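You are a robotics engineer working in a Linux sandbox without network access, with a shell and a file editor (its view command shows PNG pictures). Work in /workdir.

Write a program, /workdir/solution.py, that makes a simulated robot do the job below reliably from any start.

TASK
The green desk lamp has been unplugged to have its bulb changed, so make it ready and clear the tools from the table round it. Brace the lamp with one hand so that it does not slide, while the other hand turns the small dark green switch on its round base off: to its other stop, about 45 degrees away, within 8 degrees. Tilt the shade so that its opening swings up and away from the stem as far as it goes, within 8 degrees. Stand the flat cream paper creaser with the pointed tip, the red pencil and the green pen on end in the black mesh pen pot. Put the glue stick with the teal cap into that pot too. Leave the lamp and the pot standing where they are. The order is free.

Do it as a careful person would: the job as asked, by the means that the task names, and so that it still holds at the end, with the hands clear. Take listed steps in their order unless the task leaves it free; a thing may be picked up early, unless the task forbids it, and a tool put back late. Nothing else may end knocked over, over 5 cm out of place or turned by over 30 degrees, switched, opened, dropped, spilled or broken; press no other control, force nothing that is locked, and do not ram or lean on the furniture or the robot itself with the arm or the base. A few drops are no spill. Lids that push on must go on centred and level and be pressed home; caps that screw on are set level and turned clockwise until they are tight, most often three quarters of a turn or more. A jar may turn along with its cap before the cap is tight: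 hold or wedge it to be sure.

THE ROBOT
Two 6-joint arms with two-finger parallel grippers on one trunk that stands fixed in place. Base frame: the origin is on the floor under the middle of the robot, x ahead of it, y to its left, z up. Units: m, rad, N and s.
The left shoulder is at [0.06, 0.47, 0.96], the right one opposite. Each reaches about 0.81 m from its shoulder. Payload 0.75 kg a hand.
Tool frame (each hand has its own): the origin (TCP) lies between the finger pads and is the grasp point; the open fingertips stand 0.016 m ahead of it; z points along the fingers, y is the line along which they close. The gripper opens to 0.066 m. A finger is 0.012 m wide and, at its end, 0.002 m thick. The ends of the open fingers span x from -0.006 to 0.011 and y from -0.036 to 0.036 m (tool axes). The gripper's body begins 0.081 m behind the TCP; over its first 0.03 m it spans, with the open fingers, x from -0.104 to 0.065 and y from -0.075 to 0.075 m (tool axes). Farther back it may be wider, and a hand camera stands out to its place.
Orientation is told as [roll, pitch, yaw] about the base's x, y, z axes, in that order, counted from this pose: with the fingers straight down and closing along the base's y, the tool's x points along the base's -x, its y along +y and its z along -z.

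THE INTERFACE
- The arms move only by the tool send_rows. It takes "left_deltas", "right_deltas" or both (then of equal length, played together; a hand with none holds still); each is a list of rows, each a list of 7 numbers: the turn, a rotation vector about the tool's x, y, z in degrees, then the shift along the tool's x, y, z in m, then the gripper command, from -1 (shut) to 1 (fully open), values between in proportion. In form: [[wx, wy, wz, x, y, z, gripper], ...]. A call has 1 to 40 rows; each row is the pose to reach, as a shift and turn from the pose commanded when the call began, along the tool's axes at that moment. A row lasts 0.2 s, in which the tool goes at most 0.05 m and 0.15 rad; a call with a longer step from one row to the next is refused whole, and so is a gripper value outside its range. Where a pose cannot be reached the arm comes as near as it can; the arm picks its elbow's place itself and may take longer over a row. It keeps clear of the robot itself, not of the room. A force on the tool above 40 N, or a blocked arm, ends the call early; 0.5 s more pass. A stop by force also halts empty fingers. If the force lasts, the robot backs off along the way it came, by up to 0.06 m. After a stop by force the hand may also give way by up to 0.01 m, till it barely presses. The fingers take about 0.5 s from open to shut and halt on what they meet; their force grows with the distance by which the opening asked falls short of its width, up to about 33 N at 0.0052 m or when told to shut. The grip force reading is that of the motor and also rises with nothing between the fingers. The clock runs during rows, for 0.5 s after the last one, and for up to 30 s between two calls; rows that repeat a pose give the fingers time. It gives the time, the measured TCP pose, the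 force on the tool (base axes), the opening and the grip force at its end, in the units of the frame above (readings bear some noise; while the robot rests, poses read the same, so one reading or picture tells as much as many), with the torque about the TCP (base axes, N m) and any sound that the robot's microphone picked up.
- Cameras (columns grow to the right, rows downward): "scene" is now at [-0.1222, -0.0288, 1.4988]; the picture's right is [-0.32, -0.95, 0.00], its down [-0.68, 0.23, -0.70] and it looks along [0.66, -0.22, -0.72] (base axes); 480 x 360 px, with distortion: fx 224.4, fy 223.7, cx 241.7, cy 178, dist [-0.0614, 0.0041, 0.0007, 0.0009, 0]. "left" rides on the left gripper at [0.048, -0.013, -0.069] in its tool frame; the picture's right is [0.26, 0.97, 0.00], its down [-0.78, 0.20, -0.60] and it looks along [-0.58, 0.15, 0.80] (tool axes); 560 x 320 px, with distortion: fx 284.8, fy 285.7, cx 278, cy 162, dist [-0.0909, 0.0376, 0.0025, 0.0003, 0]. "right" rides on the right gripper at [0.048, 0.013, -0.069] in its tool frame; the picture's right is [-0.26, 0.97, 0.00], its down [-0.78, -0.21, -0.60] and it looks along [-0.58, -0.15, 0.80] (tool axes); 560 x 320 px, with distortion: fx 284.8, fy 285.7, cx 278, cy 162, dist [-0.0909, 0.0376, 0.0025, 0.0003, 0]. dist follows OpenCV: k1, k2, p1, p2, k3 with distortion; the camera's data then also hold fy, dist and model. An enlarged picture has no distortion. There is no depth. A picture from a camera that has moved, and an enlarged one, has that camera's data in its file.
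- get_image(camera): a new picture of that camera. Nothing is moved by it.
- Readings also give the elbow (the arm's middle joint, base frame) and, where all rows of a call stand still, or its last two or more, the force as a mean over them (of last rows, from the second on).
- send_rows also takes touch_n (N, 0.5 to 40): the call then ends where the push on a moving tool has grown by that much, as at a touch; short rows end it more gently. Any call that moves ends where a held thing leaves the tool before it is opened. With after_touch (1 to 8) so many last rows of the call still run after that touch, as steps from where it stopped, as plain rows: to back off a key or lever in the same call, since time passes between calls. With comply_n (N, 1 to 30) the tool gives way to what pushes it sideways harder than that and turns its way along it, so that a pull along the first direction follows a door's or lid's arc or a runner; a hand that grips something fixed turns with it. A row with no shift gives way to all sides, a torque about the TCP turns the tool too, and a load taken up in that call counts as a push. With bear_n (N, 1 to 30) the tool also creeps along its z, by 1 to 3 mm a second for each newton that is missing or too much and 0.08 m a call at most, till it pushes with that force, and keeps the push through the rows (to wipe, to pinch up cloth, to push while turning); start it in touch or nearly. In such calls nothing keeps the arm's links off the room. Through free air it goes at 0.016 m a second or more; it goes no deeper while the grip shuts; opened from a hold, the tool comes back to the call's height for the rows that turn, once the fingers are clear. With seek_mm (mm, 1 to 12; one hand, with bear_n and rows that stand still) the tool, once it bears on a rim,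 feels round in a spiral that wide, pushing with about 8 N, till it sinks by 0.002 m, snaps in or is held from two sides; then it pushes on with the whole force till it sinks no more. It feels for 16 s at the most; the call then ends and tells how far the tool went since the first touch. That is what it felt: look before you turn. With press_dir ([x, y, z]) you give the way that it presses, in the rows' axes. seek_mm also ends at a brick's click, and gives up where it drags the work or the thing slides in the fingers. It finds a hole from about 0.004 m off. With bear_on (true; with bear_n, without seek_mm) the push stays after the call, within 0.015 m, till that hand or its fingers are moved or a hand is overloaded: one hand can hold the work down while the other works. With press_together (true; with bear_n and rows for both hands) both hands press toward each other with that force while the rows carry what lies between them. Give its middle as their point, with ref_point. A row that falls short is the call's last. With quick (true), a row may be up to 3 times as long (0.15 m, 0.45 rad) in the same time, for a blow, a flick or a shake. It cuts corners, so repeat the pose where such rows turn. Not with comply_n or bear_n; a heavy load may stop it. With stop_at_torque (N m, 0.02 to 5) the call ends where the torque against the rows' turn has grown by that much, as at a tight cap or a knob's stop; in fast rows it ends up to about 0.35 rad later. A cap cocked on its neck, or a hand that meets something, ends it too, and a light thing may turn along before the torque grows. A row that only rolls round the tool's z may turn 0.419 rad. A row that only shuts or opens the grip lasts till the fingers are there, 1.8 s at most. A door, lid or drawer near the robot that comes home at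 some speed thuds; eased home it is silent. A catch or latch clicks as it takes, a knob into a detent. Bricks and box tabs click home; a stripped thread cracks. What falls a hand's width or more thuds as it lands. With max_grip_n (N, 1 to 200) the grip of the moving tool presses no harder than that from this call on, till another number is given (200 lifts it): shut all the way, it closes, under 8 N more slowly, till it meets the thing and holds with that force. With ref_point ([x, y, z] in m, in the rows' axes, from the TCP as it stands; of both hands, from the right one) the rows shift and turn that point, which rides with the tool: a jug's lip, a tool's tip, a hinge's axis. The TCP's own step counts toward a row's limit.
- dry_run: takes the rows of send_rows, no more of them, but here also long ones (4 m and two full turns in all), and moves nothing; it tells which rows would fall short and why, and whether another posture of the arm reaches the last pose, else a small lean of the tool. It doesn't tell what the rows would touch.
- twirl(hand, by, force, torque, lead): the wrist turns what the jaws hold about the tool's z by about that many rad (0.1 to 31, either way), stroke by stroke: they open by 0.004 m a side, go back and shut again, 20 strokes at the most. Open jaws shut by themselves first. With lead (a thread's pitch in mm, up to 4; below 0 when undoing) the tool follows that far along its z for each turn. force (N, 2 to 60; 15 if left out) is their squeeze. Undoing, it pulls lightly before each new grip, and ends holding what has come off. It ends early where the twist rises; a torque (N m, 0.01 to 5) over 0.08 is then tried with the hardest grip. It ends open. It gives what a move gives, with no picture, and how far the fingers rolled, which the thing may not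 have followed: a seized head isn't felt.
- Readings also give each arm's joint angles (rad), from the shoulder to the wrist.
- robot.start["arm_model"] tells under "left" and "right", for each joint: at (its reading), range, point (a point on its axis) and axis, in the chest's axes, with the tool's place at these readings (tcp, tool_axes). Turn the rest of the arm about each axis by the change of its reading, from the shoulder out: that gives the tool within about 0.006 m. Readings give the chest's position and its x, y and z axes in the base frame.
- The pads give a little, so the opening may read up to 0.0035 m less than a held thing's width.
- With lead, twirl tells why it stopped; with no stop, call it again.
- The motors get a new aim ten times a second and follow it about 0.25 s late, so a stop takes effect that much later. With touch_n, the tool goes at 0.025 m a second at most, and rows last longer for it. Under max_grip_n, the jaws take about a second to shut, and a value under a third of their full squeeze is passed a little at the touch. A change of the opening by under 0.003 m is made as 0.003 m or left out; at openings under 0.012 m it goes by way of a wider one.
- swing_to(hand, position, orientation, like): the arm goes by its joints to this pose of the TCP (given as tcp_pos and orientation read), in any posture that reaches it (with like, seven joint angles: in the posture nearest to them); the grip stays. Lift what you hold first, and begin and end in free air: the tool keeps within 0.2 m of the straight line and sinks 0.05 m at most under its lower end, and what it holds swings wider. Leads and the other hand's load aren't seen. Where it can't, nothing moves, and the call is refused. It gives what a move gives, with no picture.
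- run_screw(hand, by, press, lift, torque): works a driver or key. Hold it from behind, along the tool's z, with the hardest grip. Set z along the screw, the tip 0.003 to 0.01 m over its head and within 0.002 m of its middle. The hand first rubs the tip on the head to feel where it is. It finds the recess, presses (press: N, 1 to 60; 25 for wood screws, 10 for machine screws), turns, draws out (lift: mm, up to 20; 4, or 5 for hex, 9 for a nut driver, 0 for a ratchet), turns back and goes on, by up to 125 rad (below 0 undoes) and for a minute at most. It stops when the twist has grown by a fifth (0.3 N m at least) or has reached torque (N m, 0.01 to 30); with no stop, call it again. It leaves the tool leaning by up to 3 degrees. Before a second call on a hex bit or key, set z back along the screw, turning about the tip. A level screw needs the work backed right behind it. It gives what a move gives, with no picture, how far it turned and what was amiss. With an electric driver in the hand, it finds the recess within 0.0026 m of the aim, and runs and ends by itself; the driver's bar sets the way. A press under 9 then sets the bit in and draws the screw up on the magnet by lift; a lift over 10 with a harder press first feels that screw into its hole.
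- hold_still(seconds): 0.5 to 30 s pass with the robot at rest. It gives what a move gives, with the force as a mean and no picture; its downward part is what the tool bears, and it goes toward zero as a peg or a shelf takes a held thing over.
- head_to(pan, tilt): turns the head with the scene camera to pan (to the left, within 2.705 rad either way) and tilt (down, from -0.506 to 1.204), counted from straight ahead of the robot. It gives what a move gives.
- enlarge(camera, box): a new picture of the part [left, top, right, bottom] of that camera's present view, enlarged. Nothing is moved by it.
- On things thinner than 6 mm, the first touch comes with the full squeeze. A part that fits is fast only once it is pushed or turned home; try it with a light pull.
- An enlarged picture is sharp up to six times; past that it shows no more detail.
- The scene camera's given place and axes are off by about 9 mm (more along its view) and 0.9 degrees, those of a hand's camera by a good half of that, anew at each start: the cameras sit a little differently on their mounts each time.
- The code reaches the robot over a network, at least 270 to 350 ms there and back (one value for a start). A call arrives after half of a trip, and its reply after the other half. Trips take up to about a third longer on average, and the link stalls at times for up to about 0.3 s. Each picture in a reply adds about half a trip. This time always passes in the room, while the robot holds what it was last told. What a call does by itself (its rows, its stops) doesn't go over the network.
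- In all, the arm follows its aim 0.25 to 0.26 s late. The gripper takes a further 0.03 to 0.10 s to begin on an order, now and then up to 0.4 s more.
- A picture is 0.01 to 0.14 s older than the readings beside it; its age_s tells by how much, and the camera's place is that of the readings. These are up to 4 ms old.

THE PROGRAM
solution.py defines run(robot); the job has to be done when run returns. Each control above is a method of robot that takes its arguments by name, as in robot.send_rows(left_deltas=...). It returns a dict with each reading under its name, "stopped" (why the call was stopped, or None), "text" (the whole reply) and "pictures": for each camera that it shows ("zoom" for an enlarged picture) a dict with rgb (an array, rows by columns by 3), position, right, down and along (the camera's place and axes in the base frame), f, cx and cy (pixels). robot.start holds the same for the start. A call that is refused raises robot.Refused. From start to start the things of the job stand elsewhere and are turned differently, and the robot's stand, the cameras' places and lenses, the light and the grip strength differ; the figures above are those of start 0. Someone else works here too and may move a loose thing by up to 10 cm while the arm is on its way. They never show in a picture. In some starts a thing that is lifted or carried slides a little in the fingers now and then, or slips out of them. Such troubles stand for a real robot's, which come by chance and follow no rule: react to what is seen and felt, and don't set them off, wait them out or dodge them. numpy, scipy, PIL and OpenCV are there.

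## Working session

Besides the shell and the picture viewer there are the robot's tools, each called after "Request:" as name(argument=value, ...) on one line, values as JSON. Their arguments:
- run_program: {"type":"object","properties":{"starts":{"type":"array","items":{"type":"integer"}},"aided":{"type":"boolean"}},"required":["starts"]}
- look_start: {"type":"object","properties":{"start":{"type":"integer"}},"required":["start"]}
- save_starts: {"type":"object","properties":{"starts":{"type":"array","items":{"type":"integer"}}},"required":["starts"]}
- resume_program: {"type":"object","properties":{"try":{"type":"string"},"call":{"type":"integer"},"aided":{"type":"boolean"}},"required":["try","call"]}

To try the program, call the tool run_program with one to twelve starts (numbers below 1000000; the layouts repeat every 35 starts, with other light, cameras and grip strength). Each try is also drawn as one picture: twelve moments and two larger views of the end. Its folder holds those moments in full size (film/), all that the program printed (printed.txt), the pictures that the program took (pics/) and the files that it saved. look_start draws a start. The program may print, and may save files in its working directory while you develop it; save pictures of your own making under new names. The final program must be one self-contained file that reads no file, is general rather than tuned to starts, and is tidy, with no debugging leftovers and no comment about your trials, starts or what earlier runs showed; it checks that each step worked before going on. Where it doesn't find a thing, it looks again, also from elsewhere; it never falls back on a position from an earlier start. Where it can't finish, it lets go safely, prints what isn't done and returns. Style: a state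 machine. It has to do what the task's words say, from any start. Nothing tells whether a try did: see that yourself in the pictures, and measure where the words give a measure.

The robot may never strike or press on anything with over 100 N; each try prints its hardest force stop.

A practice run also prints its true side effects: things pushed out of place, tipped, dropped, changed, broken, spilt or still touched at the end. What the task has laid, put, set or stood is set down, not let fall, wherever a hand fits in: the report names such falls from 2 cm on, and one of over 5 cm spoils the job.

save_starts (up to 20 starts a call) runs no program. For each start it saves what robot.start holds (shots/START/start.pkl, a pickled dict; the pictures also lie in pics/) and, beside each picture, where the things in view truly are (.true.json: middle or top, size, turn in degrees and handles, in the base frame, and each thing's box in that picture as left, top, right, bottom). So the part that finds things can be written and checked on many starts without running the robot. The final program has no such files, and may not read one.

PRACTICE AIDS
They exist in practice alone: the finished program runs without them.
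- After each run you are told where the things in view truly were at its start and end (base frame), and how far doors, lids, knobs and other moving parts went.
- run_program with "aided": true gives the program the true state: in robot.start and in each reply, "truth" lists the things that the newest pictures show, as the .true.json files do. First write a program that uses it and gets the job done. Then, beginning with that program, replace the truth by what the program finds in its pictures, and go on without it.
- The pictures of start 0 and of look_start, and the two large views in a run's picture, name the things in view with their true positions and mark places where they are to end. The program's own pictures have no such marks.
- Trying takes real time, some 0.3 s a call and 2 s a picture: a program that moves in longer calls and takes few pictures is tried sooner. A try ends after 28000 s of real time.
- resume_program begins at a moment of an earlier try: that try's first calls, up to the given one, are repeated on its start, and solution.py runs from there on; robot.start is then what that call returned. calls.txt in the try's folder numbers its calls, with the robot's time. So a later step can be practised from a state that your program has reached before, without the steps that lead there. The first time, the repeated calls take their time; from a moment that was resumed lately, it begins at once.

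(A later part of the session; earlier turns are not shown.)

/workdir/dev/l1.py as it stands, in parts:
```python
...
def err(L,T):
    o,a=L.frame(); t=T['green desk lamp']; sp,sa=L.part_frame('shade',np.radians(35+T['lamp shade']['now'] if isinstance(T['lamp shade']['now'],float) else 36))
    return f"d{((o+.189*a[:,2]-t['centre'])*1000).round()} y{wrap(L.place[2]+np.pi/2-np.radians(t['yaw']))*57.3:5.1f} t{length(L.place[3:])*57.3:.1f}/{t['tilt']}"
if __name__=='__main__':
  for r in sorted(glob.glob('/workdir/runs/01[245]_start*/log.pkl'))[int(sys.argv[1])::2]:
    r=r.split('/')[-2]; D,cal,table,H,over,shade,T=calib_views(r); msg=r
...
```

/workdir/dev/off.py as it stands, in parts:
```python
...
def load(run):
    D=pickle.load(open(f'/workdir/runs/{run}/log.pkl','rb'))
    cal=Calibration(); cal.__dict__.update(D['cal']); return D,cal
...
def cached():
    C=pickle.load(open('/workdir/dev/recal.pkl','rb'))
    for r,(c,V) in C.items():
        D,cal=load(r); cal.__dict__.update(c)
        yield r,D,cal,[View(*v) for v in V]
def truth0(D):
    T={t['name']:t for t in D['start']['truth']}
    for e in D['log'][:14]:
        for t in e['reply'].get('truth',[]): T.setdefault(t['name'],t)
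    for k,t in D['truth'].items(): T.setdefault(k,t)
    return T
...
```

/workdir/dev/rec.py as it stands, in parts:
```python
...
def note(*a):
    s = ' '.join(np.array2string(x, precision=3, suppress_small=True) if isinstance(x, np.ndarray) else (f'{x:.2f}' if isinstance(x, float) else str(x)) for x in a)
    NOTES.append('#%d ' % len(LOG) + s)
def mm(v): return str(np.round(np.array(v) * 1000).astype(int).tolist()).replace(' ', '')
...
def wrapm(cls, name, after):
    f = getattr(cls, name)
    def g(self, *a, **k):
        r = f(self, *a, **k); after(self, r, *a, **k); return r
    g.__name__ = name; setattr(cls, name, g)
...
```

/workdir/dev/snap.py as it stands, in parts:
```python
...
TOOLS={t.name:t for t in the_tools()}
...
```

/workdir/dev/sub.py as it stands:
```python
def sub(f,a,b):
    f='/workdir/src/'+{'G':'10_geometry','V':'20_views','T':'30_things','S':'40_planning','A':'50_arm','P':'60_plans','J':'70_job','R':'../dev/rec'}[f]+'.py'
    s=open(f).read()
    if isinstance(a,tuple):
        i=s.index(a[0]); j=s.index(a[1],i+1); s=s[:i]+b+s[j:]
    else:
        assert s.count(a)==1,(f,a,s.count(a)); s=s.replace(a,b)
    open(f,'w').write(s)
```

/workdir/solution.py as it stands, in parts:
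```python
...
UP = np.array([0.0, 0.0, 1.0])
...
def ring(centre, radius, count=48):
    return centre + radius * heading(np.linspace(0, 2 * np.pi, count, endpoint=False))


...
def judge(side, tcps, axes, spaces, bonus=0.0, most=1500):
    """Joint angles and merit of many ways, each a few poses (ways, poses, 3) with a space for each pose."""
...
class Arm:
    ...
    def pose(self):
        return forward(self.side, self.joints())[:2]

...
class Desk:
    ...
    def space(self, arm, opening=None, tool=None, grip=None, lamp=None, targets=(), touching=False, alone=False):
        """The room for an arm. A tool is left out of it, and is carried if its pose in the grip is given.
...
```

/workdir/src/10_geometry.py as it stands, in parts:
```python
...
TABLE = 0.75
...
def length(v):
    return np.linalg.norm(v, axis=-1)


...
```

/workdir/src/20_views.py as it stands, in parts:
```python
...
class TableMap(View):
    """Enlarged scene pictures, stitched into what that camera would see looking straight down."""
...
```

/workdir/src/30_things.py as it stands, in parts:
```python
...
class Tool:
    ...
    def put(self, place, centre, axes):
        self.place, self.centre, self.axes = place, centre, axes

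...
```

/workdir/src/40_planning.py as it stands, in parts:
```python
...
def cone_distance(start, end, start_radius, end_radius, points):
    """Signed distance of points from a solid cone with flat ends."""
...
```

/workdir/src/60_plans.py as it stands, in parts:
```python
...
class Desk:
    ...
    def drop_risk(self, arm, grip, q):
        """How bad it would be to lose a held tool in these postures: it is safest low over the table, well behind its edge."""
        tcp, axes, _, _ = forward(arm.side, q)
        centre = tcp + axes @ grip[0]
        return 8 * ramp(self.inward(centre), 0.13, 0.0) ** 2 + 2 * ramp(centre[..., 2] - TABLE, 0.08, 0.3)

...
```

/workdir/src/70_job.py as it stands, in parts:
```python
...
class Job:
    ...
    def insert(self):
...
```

View /workdir/v/a.png

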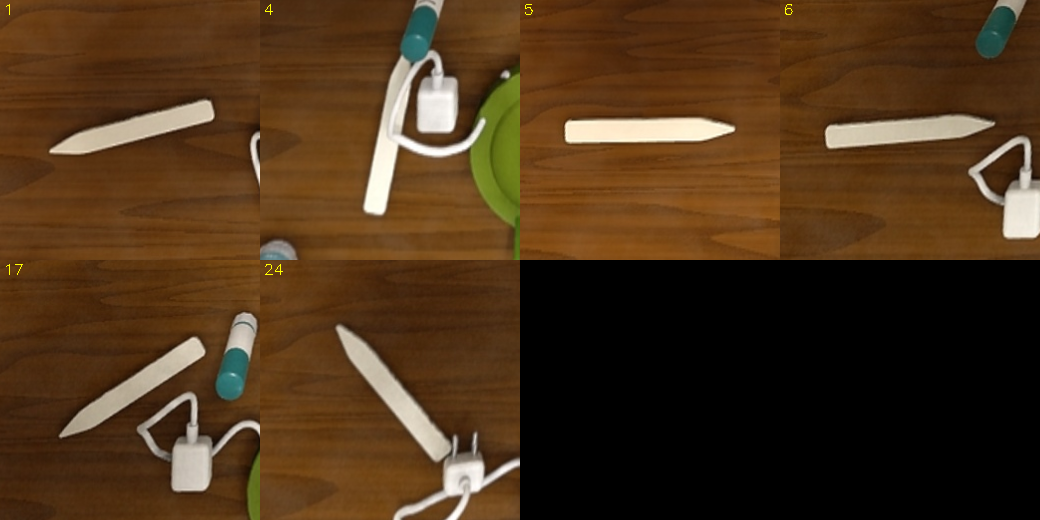

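```bash
cd /workdir/dev; cat > /tmp/c2.py <<'EOF'
import sys; sys.path.insert(0,'/workdir/dev')
from l1 import *
from scipy.ndimage import label
for r in sorted(glob.glob('/workdir/runs/01[245]_start*/log.pkl')):
    r=r.split('/')[-2]; D,cal=load(r); tk=np.zeros((140,230,34),bool); tk[tuple(D['clutter'].T)]=True
    lab,n=label(tk,np.ones((3,3,3))); msg=r; T=truth0(D); lamp=np.array(T['green desk lamp']['centre'])
    cones=[]
    for nm in TOOLS:
        f=[x for x in D['snap'] if x['kind']=='table' and x['name']==nm][1]['found']; t=TOOLS[nm]; t.put('table',f['centre'],f['axes']); cones+=t.cones()
    near=[];lm=[]
    for k in range(1,n+1):
        pts=np.r_[TableMap.LOW,TABLE+.005]+np.argwhere(lab==k)*.005
        if min(cone_distance(*c,pts).min() for c in cones)<.012: near.append((len(pts),int((pts[:,2].max()-TABLE)*1000+.5)))
        elif length((pts-lamp)[:,:2]).min()<.13: lm.append((len(pts),int((pts[:,2].max()-TABLE)*1000+.5)))
    print(msg,str(sorted(near)).replace(' ',''),'| lamp',str(sorted(lm)[-5:]).replace(' ',''))
EOF
python3 /tmp/c2.py
```

```text
012_start0 [(3,10),(4,20),(22,110)] | lamp [(4,10),(88,45),(1334,105)]
012_start1 [(1,5),(1,5),(1,5),(177,50),(720,105)] | lamp [(823,85)]
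012_start2 [(2,10),(2,10),(3,10),(3,15),(5,15)] | lamp [(132,70)]
012_start3 [] | lamp [(171,30)]
012_start4 [(1,5),(3,10),(1336,105)] | lamp [(1,5),(94,95)]
012_start5 [(1,5),(1,5),(1,5)] | lamp [(7,10),(24,25),(326,85)]
012_start6 [(1,5),(1,5)] | lamp [(1216,90)]
012_start7 [(5,10)] | lamp [(33,20),(48,35),(56,80),(511,105)]
014_start10 [(200,40),(237,80)] | lamp [(500,75)]
014_start12 [(1,5),(2,5),(10,10)] | lamp [(2,5),(900,105)]
014_start14 [] | lamp [(357,80),(551,105)]
014_start16 [(1202,90)] | lamp [(9,10),(16,50)]
014_start17 [(1,5),(1,5),(1,5)] | lamp [(1646,105)]
014_start18 [(1,5),(3,5)] | lamp [(3,15),(8,20),(99,35),(2323,105)]
014_start20 [(4,10),(5,10),(10,50)] | lamp [(3,10),(74,45),(129,80),(176,75)]
015_start13 [] | lamp [(6,10),(10,25),(50,40),(3025,105)]
015_start19 [(2,5),(2,5),(5,15),(18,30),(43,55)] | lamp []
015_start21 [(11,10),(69,35)] | lamp [(963,95)]
015_start24 [(1,5),(2,5),(11,10),(16,25),(496,115),(1197,105)] | lamp []
015_start34 [(531,90)] | lamp [(114,50),(3124,105)]
015_start8 [(1,5),(2,5),(3,5),(5,5),(5,10),(204,55)] | lamp [(3,10),(9,45),(380,75),(737,105)]
015_start9 [(7,35),(10,50),(12,60)] | lamp [(14,25),(166,105),(2441,105)]
```

```bash
cd /workdir/dev; cat > /tmp/ed6.py <<'EOF'
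import sys; sys.path.insert(0,'/workdir/dev')
from sub import sub
sub('G',"distance_transform_edt, map_coordinates","distance_transform_edt, label, map_coordinates")
sub('T',("        self.taken = standing | binary","        self.distances ="),
'''        taken = standing | binary_propagation(standing & loop, np.ones((3, 3, 3)), possible & loop & (count + votes[0] >= 3))
        pieces = label(taken, np.ones((3, 3, 3)))[0]
        self.taken = taken & (np.bincount(pieces.ravel()) > self.SPECK)[pieces]
''')
sub('T',"CELL, HEIGHT, LOOP_HEIGHT, LOOP_REACH = 0.005, 0.17, 0.11, 0.21","CELL, HEIGHT, LOOP_HEIGHT, LOOP_REACH, SPECK = 0.005, 0.17, 0.11, 0.21, 15")
sub('P',"    def insert_plans(self",'''    def plan_lift(self, arm, tool, grip):
        """Steps that take a gripped tool up, first sideways if the cord hangs over it or the table's edge is near."""
        tcp, axes = arm.pose()
        slides = np.r_[[np.zeros(3)], ring(0.005 * UP, 0.02, 8), ring(0.005 * UP, 0.04, 8)]
        tcps = tcp + np.multiply.outer([0.6, 1, 1, 1, 1], slides).swapaxes(0, 1) + np.outer([0, 0, 0.02, 0.04, 0.06], UP)
        q, merits = judge(arm.side, tcps, axes, [self.space(arm, None, tool, grip, touching=True)] * 5, -18 * length(slides))
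        best = np.argmax(merits - 0.3 * self.drop_risk(arm, grip, q[:, -1]))
        return [slides[best], 0.055 * UP] if best else [0.06 * UP]

    def insert_plans(self''')
sub('J','tool.place, arm.way_out = "hand", [0.06 * UP]','tool.place, arm.way_out = "hand", self.desk.plan_lift(arm, tool, self.grasp.grip)')
sub('R',"wrapm(Desk, 'plan_braced_push'","wrapm(Desk, 'plan_lift', lambda s, r, *a: note('  lift', mm(r[0])))\nwrapm(Desk, 'plan_braced_push'")
EOF
python3 /tmp/ed6.py; cd ..; cat src/*.py dev/rec.py > solution.py; python3 -c "import solution"
```

```text
(no output)
```

Request:
run_program(starts=[24,22,23,25,28,29,31,32,33], aided=true)

```text
start 24: the program ran to its end; ended at 699 s after 233 calls; force stops 0; side effects: none; picture: runs/016_start24/film.png
truly, at the start (base frame, m): green desk lamp middle [0.573, -0.056, 0.943], turned 162.0 degrees; lamp shade middle [0.566, -0.01, 1.063], turned to 1.7 degrees (shut -35.0, open 20.0); bone folder middle [0.447, -0.293, 0.752], turned -140.0 degrees; pen pot middle [0.366, 0.233, 0.799], turned 170.0 degrees; pencil middle [0.354, 0.133, 0.754], turned -173.0 degrees; pen middle [0.36, 0.029, 0.755], turned -81.0 degrees; glue stick middle [0.384, -0.107, 0.798], turned -15.0 degrees
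truly, at the end (base frame, m): green desk lamp middle [0.573, -0.052, 0.944], turned 161.0 degrees; lamp switch middle [0.649, -0.061, 0.785], turned to -0.0 degrees (shut 0.0, open 45.0); lamp shade middle [0.579, 0.027, 1.096], turned to -34.7 degrees (shut -35.0, open 20.0); bone folder middle [0.389, 0.228, 0.838], turned -82.0 degrees; pen pot middle [0.366, 0.233, 0.799], turned 170.0 degrees; pencil middle [0.346, 0.221, 0.829], turned -103.0 degrees; pen middle [0.362, 0.229, 0.813], turned 66.0 degrees; glue stick middle [0.376, 0.218, 0.802], turned 55.0 degrees
truly, parts that move: lamp shade turns from -35 (shut) to 20 (open) degrees: 1.7 at the start, -35 to 2.8 on the way, -34.7 at the end; glue gun trigger slides from 0 (shut) to 12 (open) mm: -0 at the start, -0 to -0 on the way, -0 at the end; lamp switch turns from 0 (shut) to 45 (open) degrees: 45 at the start, 0 to 45 on the way, -0 at the end; glue gun switch slides from 0 (shut) to 7 (open) mm: 0 at the start, 0 to 0 on the way, 0 at the end
The job is done.

start 22: the program ran to its end; ended at 738 s after 257 calls; force stops 0; side effects: none; picture: runs/016_start22/film.png
truly, at the start (base frame, m): green desk lamp middle [0.489, -0.015, 0.941], turned 106.0 degrees; lamp switch middle [0.522, -0.077, 0.791], turned to 45.0 degrees (shut 0.0, open 45.0); lamp shade middle [0.521, 0.015, 1.063], turned to 1.4 degrees (shut -35.0, open 20.0); bone folder middle [0.325, -0.214, 0.752], turned 84.0 degrees; pen pot middle [0.448, 0.251, 0.799], turned 46.0 degrees; pencil middle [0.354, 0.358, 0.754], turned 93.0 degrees; pen middle [0.271, 0.171, 0.755], turned -89.0 degrees; glue stick middle [0.287, -0.074, 0.798], turned 110.0 degrees
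truly, at the end (base frame, m): green desk lamp middle [0.491, -0.009, 0.941], turned 102.0 degrees; lamp switch middle [0.527, -0.078, 0.783], turned to -0.0 degrees (shut 0.0, open 45.0); lamp shade middle [0.556, 0.024, 1.096], turned to -34.7 degrees (shut -35.0, open 20.0); bone folder middle [0.47, 0.244, 0.83], turned 148.0 degrees; pen pot middle [0.449, 0.252, 0.799], turned 46.0 degrees; pencil middle [0.477, 0.259, 0.835], turned -50.0 degrees; pen middle [0.436, 0.251, 0.813], turned 64.0 degrees; glue stick middle [0.451, 0.229, 0.803], turned 105.0 degrees
truly, parts that move: lamp switch turns from 0 (shut) to 45 (open) degrees: 45 at the start, 0 to 45 on the way, -0 at the end; lamp shade turns from -35 (shut) to 20 (open) degrees: 1.4 at the start, -35 to 2 on the way, -34.7 at the end; glue gun trigger slides from 0 (shut) to 12 (open) mm: -0 at the start, -0 to -0 on the way, -0 at the end; glue gun switch slides from 0 (shut) to 7 (open) mm: 0 at the start, 0 to 0 on the way, 0 at the end
The job is done.

start 23: the program ran to its end; ended at 817 s after 285 calls; force stops 0; side effects: none; picture: runs/016_start23/film.png
truly, at the start (base frame, m): green desk lamp middle [0.491, -0.1, 0.939], turned -176.0 degrees; lamp switch middle [0.559, -0.078, 0.79], turned to 45.0 degrees (shut 0.0, open 45.0); lamp shade middle [0.469, -0.064, 1.063], turned to 0.1 degrees (shut -35.0, open 20.0); bone folder middle [0.462, -0.268, 0.752], turned -33.0 degrees; pen pot middle [0.447, 0.174, 0.799], turned 137.0 degrees; pencil middle [0.32, 0.236, 0.754], turned 103.0 degrees; pen middle [0.345, 0.015, 0.755], turned -78.0 degrees; glue stick middle [0.271, -0.187, 0.798], turned 131.0 degrees
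truly, at the end (base frame, m): green desk lamp middle [0.488, -0.099, 0.939], turned -177.0 degrees; lamp switch middle [0.561, -0.068, 0.782], turned to -0.0 degrees (shut 0.0, open 45.0); lamp shade middle [0.464, -0.033, 1.095], turned to -34.7 degrees (shut -35.0, open 20.0); bone folder middle [0.438, 0.167, 0.835], turned 158.0 degrees; pen pot middle [0.447, 0.174, 0.799], turned 138.0 degrees; pencil middle [0.472, 0.18, 0.831], turned -41.0 degrees; pen middle [0.447, 0.163, 0.817], turned -89.0 degrees; glue stick middle [0.467, 0.163, 0.803], turned 105.0 degrees
truly, parts that move: lamp switch turns from 0 (shut) to 45 (open) degrees: 45 at the start, 0 to 45 on the way, -0 at the end; lamp shade turns from -35 (shut) to 20 (open) degrees: 0.1 at the start, -35 to 0.9 on the way, -34.7 at the end; glue gun switch slides from 0 (shut) to 7 (open) mm: 0 at the start, 0 to 0 on the way, 0 at the end; glue gun trigger slides from 0 (shut) to 12 (open) mm: -0 at the start, -0 to -0 on the way, -0 at the end
Setback in push: the lamp has been moved.
Setback in take: the fingers missed the pen.
The job is done.

start 25: the program ran to its end; ended at 749 s after 263 calls; force stops 0; side effects: none; picture: runs/016_start25/film.png
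truly, at the start (base frame, m): green desk lamp middle [0.53, -0.063, 0.939], turned -90.0 degrees; lamp shade middle [0.492, -0.083, 1.063], turned to 0.0 degrees (shut -35.0, open 20.0); bone folder middle [0.49, -0.293, 0.752], turned -103.0 degrees; pen pot middle [0.442, 0.28, 0.799], turned -65.0 degrees; pencil middle [0.318, 0.27, 0.754], turned -57.0 degrees; pen middle [0.343, 0.1, 0.755], turned 46.0 degrees; glue stick middle [0.34, -0.107, 0.798], turned 171.0 degrees
truly, at the end (base frame, m): green desk lamp middle [0.53, -0.063, 0.939], turned -90.0 degrees; lamp shade middle [0.463, -0.082, 1.095], turned to -34.6 degrees (shut -35.0, open 20.0); bone folder middle [0.457, 0.275, 0.829], turned -59.0 degrees; pen pot middle [0.442, 0.28, 0.799], turned -65.0 degrees; pencil middle [0.434, 0.251, 0.838], turned 23.0 degrees; pen middle [0.442, 0.274, 0.813], turned 46.0 degrees; glue stick middle [0.424, 0.283, 0.802], turned 134.0 degrees
truly, parts that move: lamp shade turns from -35 (shut) to 20 (open) degrees: 0 at the start, -35 to 0.6 on the way, -34.6 at the end; lamp switch turns from 0 (shut) to 45 (open) degrees: 45 at the start, 0 to 45 on the way, -0 at the end; glue gun trigger slides from 0 (shut) to 12 (open) mm: -0 at the start, -0 to -0 on the way, -0 at the end
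Setback in take: the left arm was stopped: stopped in row 7 (left hand): the held thing left the tool; the commanded pose is now the measured one.
The job is done.

start 28: the program ran to its end; ended at 786 s after 277 calls; force stops 0; side effects: none; picture: runs/016_start28/film.png
truly, at the start (base frame, m): green desk lamp middle [0.53, -0.03, 0.939], turned -90.0 degrees; lamp switch middle [0.512, 0.039, 0.79], turned to 45.0 degrees (shut 0.0, open 45.0); lamp shade middle [0.492, -0.05, 1.063], turned to 0.1 degrees (shut -35.0, open 20.0); bone folder middle [0.449, -0.231, 0.752], turned 19.0 degrees; pen pot middle [0.454, 0.19, 0.799], turned -143.0 degrees; pencil middle [0.292, 0.314, 0.754], turned 89.0 degrees; pen middle [0.361, -0.003, 0.755], turned -41.0 degrees; glue stick middle [0.416, -0.128, 0.798], turned -160.0 degrees
truly, at the end (base frame, m): green desk lamp middle [0.528, -0.03, 0.939], turned -91.0 degrees; lamp switch middle [0.504, 0.045, 0.782], turned to -0.0 degrees (shut 0.0, open 45.0); lamp shade middle [0.462, -0.049, 1.094], turned to -33.9 degrees (shut -35.0, open 20.0); bone folder middle [0.44, 0.196, 0.828], turned -65.0 degrees; pen pot middle [0.454, 0.19, 0.799], turned -143.0 degrees; pencil middle [0.456, 0.192, 0.834], turned 89.0 degrees; pen middle [0.462, 0.191, 0.812], turned 140.0 degrees; glue stick middle [0.474, 0.203, 0.802], turned 86.0 degrees
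truly, parts that move: lamp switch turns from 0 (shut) to 45 (open) degrees: 45 at the start, 0 to 45 on the way, -0 at the end; lamp shade turns from -35 (shut) to 20 (open) degrees: 0.1 at the start, -34.7 to 0.4 on the way, -33.9 at the end
Setback in aim: the right arm was stopped: stopped in row 14 (right hand): the held thing left the tool; the commanded pose is now the measured one.
Setback in take: the right arm was stopped: stopped in row 13 (right hand): the held thing left the tool; the commanded pose is now the measured one.
The job is done.

start 29: the program ran to its end; ended at 896 s after 312 calls; force stops 0; side effects: none; picture: runs/016_start29/film.png
truly, at the start (base frame, m): green desk lamp middle [0.53, -0.03, 0.939], turned -90.0 degrees; lamp shade middle [0.492, -0.05, 1.063], turned to 0.1 degrees (shut -35.0, open 20.0); bone folder middle [0.4, -0.245, 0.752], turned 165.0 degrees; pen pot middle [0.469, 0.26, 0.799], turned -57.0 degrees; pencil middle [0.344, 0.263, 0.754], turned -60.0 degrees; pen middle [0.34, -0.141, 0.755], turned 9.0 degrees; glue stick middle [0.449, -0.159, 0.798], turned 152.0 degrees
truly, at the end (base frame, m): green desk lamp middle [0.53, -0.03, 0.939], turned -91.0 degrees; lamp switch middle [0.505, 0.045, 0.782], turned to -0.0 degrees (shut 0.0, open 45.0); lamp shade middle [0.463, -0.049, 1.095], turned to -34.5 degrees (shut -35.0, open 20.0); bone folder middle [0.474, 0.271, 0.827], turned -138.0 degrees; pen pot middle [0.469, 0.26, 0.799], turned -57.0 degrees; pencil middle [0.452, 0.243, 0.828], turned 97.0 degrees; pen middle [0.481, 0.26, 0.814], turned -58.0 degrees; glue stick middle [0.474, 0.241, 0.803], turned -112.0 degrees
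truly, parts that move: lamp shade turns from -35 (shut) to 20 (open) degrees: 0.1 at the start, -35 to 0.6 on the way, -34.5 at the end; lamp switch turns from 0 (shut) to 45 (open) degrees: 45 at the start, 0 to 45 on the way, -0 at the end
Setback in take: the left arm was stopped: stopped in row 7 (left hand): the held thing left the tool; the commanded pose is now the measured one.
The job is done.

start 31: the program ran to its end; ended at 1322 s after 473 calls; force stops 0; side effects: none; picture: runs/016_start31/film.png
truly, at the start (base frame, m): green desk lamp middle [0.425, -0.015, 0.939], turned 179.0 degrees; lamp shade middle [0.406, 0.023, 1.063], turned to 0.1 degrees (shut -35.0, open 20.0); bone folder middle [0.293, -0.256, 0.752], turned 65.0 degrees; pen pot middle [0.463, 0.152, 0.799], turned 88.0 degrees; pencil middle [0.36, 0.238, 0.754], turned 62.0 degrees; pen middle [0.303, 0.115, 0.755], turned -160.0 degrees; glue stick middle [0.394, -0.216, 0.798], turned -139.0 degrees
truly, at the end (base frame, m): green desk lamp middle [0.424, -0.015, 0.939], turned 179.0 degrees; lamp switch middle [0.499, 0.01, 0.782], turned to -0.0 degrees (shut 0.0, open 45.0); lamp shade middle [0.406, 0.052, 1.095], turned to -34.7 degrees (shut -35.0, open 20.0); bone folder middle [0.487, 0.142, 0.83], turned 103.0 degrees; pen pot middle [0.47, 0.148, 0.799], turned 85.0 degrees; pencil middle [0.45, 0.131, 0.831], turned -86.0 degrees; pen middle [0.474, 0.144, 0.813], turned -57.0 degrees; glue stick middle [0.467, 0.125, 0.802], turned 87.0 degrees
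truly, parts that move: lamp shade turns from -35 (shut) to 20 (open) degrees: 0.1 at the start, -35 to 0.8 on the way, -34.7 at the end; lamp switch turns from 0 (shut) to 45 (open) degrees: 45 at the start, 0 to 45 on the way, -0 at the end; glue gun switch slides from 0 (shut) to 7 (open) mm: 0 at the start, 0 to 0 on the way, 0 at the end; glue gun trigger slides from 0 (shut) to 12 (open) mm: -0 at the start, -0 to -0 on the way, -0 at the end
Setback in search: the glue stick is not to be seen.
Setback in reach: the pen is not where it was.
Setback in reach: there is no way to get the pen into the pot.
Setback in search: the paper creaser is not to be seen.
Setback in reach: there is no way to get the pencil into the pot.
Setback in reach: there is no way to get the pencil into the pot.
Setback in reach: there is no way to get the glue stick into the pot.
Setback in reach: there is no way to get the pen into the pot.
Setback in reach: there is no way to get the pen into the pot.
Setback in reach: there is no way to get the pen into the pot.
Setback in search: the paper creaser is not to be seen.
Setback in reach: there is no way to get the pencil into the pot.
Setback in reach: there is no way to get the pencil into the pot.
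Setback in reach: there is no way to get the pencil into the pot.
Setback in reach: there is no way to get the glue stick into the pot.
Setback in reach: there is no way to get the pen into the pot.
Setback in reach: there is no way to get the pencil into the pot.
Not done: the glue stick is not in the pot; the pen is not in the pot; the paper creaser is not in the pot; the pencil is not in the pot.

start 32: the program ran to its end; ended at 773 s after 249 calls; force stops 0; side effects: none; picture: runs/016_start32/film.png
truly, at the start (base frame, m): green desk lamp middle [0.48, -0.03, 0.939], turned -90.0 degrees; lamp switch middle [0.462, 0.039, 0.79], turned to 45.0 degrees (shut 0.0, open 45.0); lamp shade middle [0.442, -0.05, 1.063], turned to 0.1 degrees (shut -35.0, open 20.0); bone folder middle [0.465, -0.234, 0.752], turned 102.0 degrees; pen pot middle [0.387, 0.228, 0.799], turned 81.0 degrees; pencil middle [0.396, 0.128, 0.754], turned 180.0 degrees; pen middle [0.309, -0.026, 0.755], turned -179.0 degrees; glue stick middle [0.259, -0.141, 0.798], turned -79.0 degrees
truly, at the end (base frame, m): green desk lamp middle [0.48, -0.032, 0.939], turned -92.0 degrees; lamp switch middle [0.457, 0.044, 0.782], turned to -0.0 degrees (shut 0.0, open 45.0); lamp shade middle [0.415, -0.049, 1.092], turned to -31.8 degrees (shut -35.0, open 20.0); bone folder middle [0.41, 0.223, 0.838], turned 166.0 degrees; pen pot middle [0.387, 0.228, 0.799], turned 81.0 degrees; pencil middle [0.397, 0.248, 0.829], turned 17.0 degrees; pen middle [0.379, 0.225, 0.813], turned -120.0 degrees; glue stick middle [0.394, 0.211, 0.802], turned 6.0 degrees
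truly, parts that move: lamp switch turns from 0 (shut) to 45 (open) degrees: 45 at the start, 0 to 45 on the way, -0 at the end; lamp shade turns from -35 (shut) to 20 (open) degrees: 0.1 at the start, -33.8 to 0.6 on the way, -31.8 at the end
The job is done.

start 33: the program ran to its end; ended at 689 s after 244 calls; force stops 0; side effects: none; picture: runs/016_start33/film.png
truly, at the start (base frame, m): green desk lamp middle [0.51, -0.012, 0.941], turned 112.0 degrees; lamp shade middle [0.539, 0.021, 1.063], turned to 1.0 degrees (shut -35.0, open 20.0); bone folder middle [0.44, -0.277, 0.752], turned -86.0 degrees; pen pot middle [0.472, 0.212, 0.799], turned -164.0 degrees; pencil middle [0.379, 0.371, 0.754], turned -15.0 degrees; pen middle [0.31, 0.074, 0.755], turned -93.0 degrees; glue stick middle [0.329, -0.03, 0.798], turned -19.0 degrees
truly, at the end (base frame, m): green desk lamp middle [0.508, -0.011, 0.941], turned 110.0 degrees; lamp switch middle [0.555, -0.074, 0.783], turned to -0.0 degrees (shut 0.0, open 45.0); lamp shade middle [0.568, 0.031, 1.096], turned to -34.7 degrees (shut -35.0, open 20.0); bone folder middle [0.457, 0.213, 0.829], turned -53.0 degrees; pen pot middle [0.472, 0.212, 0.799], turned -164.0 degrees; pencil middle [0.46, 0.241, 0.839], turned -16.0 degrees; pen middle [0.479, 0.212, 0.812], turned 143.0 degrees; glue stick middle [0.492, 0.223, 0.803], turned 72.0 degrees
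truly, parts that move: lamp shade turns from -35 (shut) to 20 (open) degrees: 1 at the start, -35 to 2 on the way, -34.7 at the end; lamp switch turns from 0 (shut) to 45 (open) degrees: 45 at the start, 0 to 45 on the way, -0 at the end; glue gun switch slides from 0 (shut) to 7 (open) mm: 0 at the start, 0 to 0 on the way, 0 at the end
Setback in reach: the pencil is not where it was.
The job is done.
```

```bash
cd /workdir; grep -e ' pot ' -e '!!' runs/016_start31/notes.txt | head -48 | cut -c1-90; grep -B4 -m1 '!!' runs/016_start23/notes.txt; tail -1 runs/016_start23/notes.txt
```

```text
#16   pot True [468,146,750] [0.187 1.   ] T[463,152,799] y88 t0
#37   pot True [462,154,750] [0.201 1.   ] T[463,152,799] y88 t0
#61   pot True [462,154,750] [0.198 1.   ] T[463,152,799] y88 t0
#77   pot True [462,154,750] [0.22 1.  ] T[463,152,799] y88 t0
#82   pot True [461,154,750] [0.246 0.86 ] T[463,152,799] y88 t0
#92   pot True [462,155,750] [0.159 1.   ] T[463,152,799] y88 t0
#124   pot True [463,157,750] [0.16 1.  ] T[463,152,799] y88 t0
#160   pot True [463,157,750] [0.157 1.   ] T[463,152,799] y88 t0
#174   pot True [463,157,750] [0.184 1.   ] T[463,152,799] y88 t0
#178   pot True [462,155,750] [0.209 0.93 ] T[463,152,799] y88 t0
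#188   pot True [463,158,750] [0.155 1.   ] T[463,152,799] y88 t0
#213   pot True [463,158,750] [0.157 1.   ] T[463,152,799] y88 t0
#230   pot True [464,155,750] [0.166 1.   ] T[463,152,799] y88 t0
#234   pot True [463,156,750] [0.18 1.  ] T[463,152,799] y88 t0
#244   pot True [463,156,750] [0.146 1.   ] T[463,152,799] y88 t0
#261   pot True [463,155,750] [0.172 1.   ] T[463,152,799] y88 t0
#265   pot True [463,155,750] [0.201 0.88 ] T[463,152,799] y88 t0
#275   pot True [546,95,750] [0.204 1.   ] T[463,152,799] y88 t0
#283   pot True [546,95,750] [0.203 1.   ] T[463,152,799] y88 t0
#300 !! the glue stick is not to be seen
#304   pot True [545,95,750] [0.201 1.   ] T[463,152,799] y88 t0
#310 !! the pen is not where it was
#316   pot True [546,96,750] [0.173 1.   ] T[470,148,799] y85 t0
#317 !! there is no way to get the pen into the pot
#321   pot True [547,96,750] [0.171 1.   ] T[470,148,799] y85 t0
#329   pot True [546,97,750] [0.173 1.   ] T[470,148,799] y85 t0
#345 !! the paper creaser is not to be seen
#349   pot True [546,96,750] [0.177 1.   ] T[470,148,799] y85 t0
#350 !! there is no way to get the pencil into the pot
#354   pot True [547,96,750] [0.175 1.   ] T[470,148,799] y85 t0
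#355 !! there is no way to get the pencil into the pot
#359   pot True [546,96,750] [0.176 1.   ] T[470,148,799] y85 t0
#366   pot True [546,96,750] [0.174 1.   ] T[470,148,799] y85 t0
#378 !! there is no way to get the glue stick into the pot
#382   pot True [545,96,750] [0.183 1.   ] T[470,148,799] y85 t0
#383 !! there is no way to get the pen into the pot
#387   pot True [545,96,750] [0.178 1.   ] T[470,148,799] y85 t0
#388 !! there is no way to get the pen into the pot
#392   pot True [546,96,750] [0.18 1.  ] T[470,148,799] y85 t0
#393 !! there is no way to get the pen into the pot
#397   pot True [545,96,750] [0.18 1.  ] T[470,148,799] y85 t0
#404   pot True [546,96,750] [0.178 1.   ] T[470,148,799] y85 t0
#420 !! the paper creaser is not to be seen
#424   pot True [546,96,750] [0.177 1.   ] T[470,148,799] y85 t0
#425 !! there is no way to get the pencil into the pot
#429   pot True [546,96,750] [0.178 1.   ] T[470,148,799] y85 t0
#430 !! there is no way to get the pencil into the pot
#434   pot True [546,96,750] [0.178 1.   ] T[470,148,799] y85 t0
#105     l open 0.00 0.00
#106     l [521,-35,850] miss [0,-1,4] F5 n3
#107   look 1 False [0,0,0]
#108   lamp False [486,-96] 183.87 [-0.3 -0.4] T[490,-100,939] y-176 t0
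#108 !! the lamp has been moved
#285 == report pencil t813 cpu166 mb357
```

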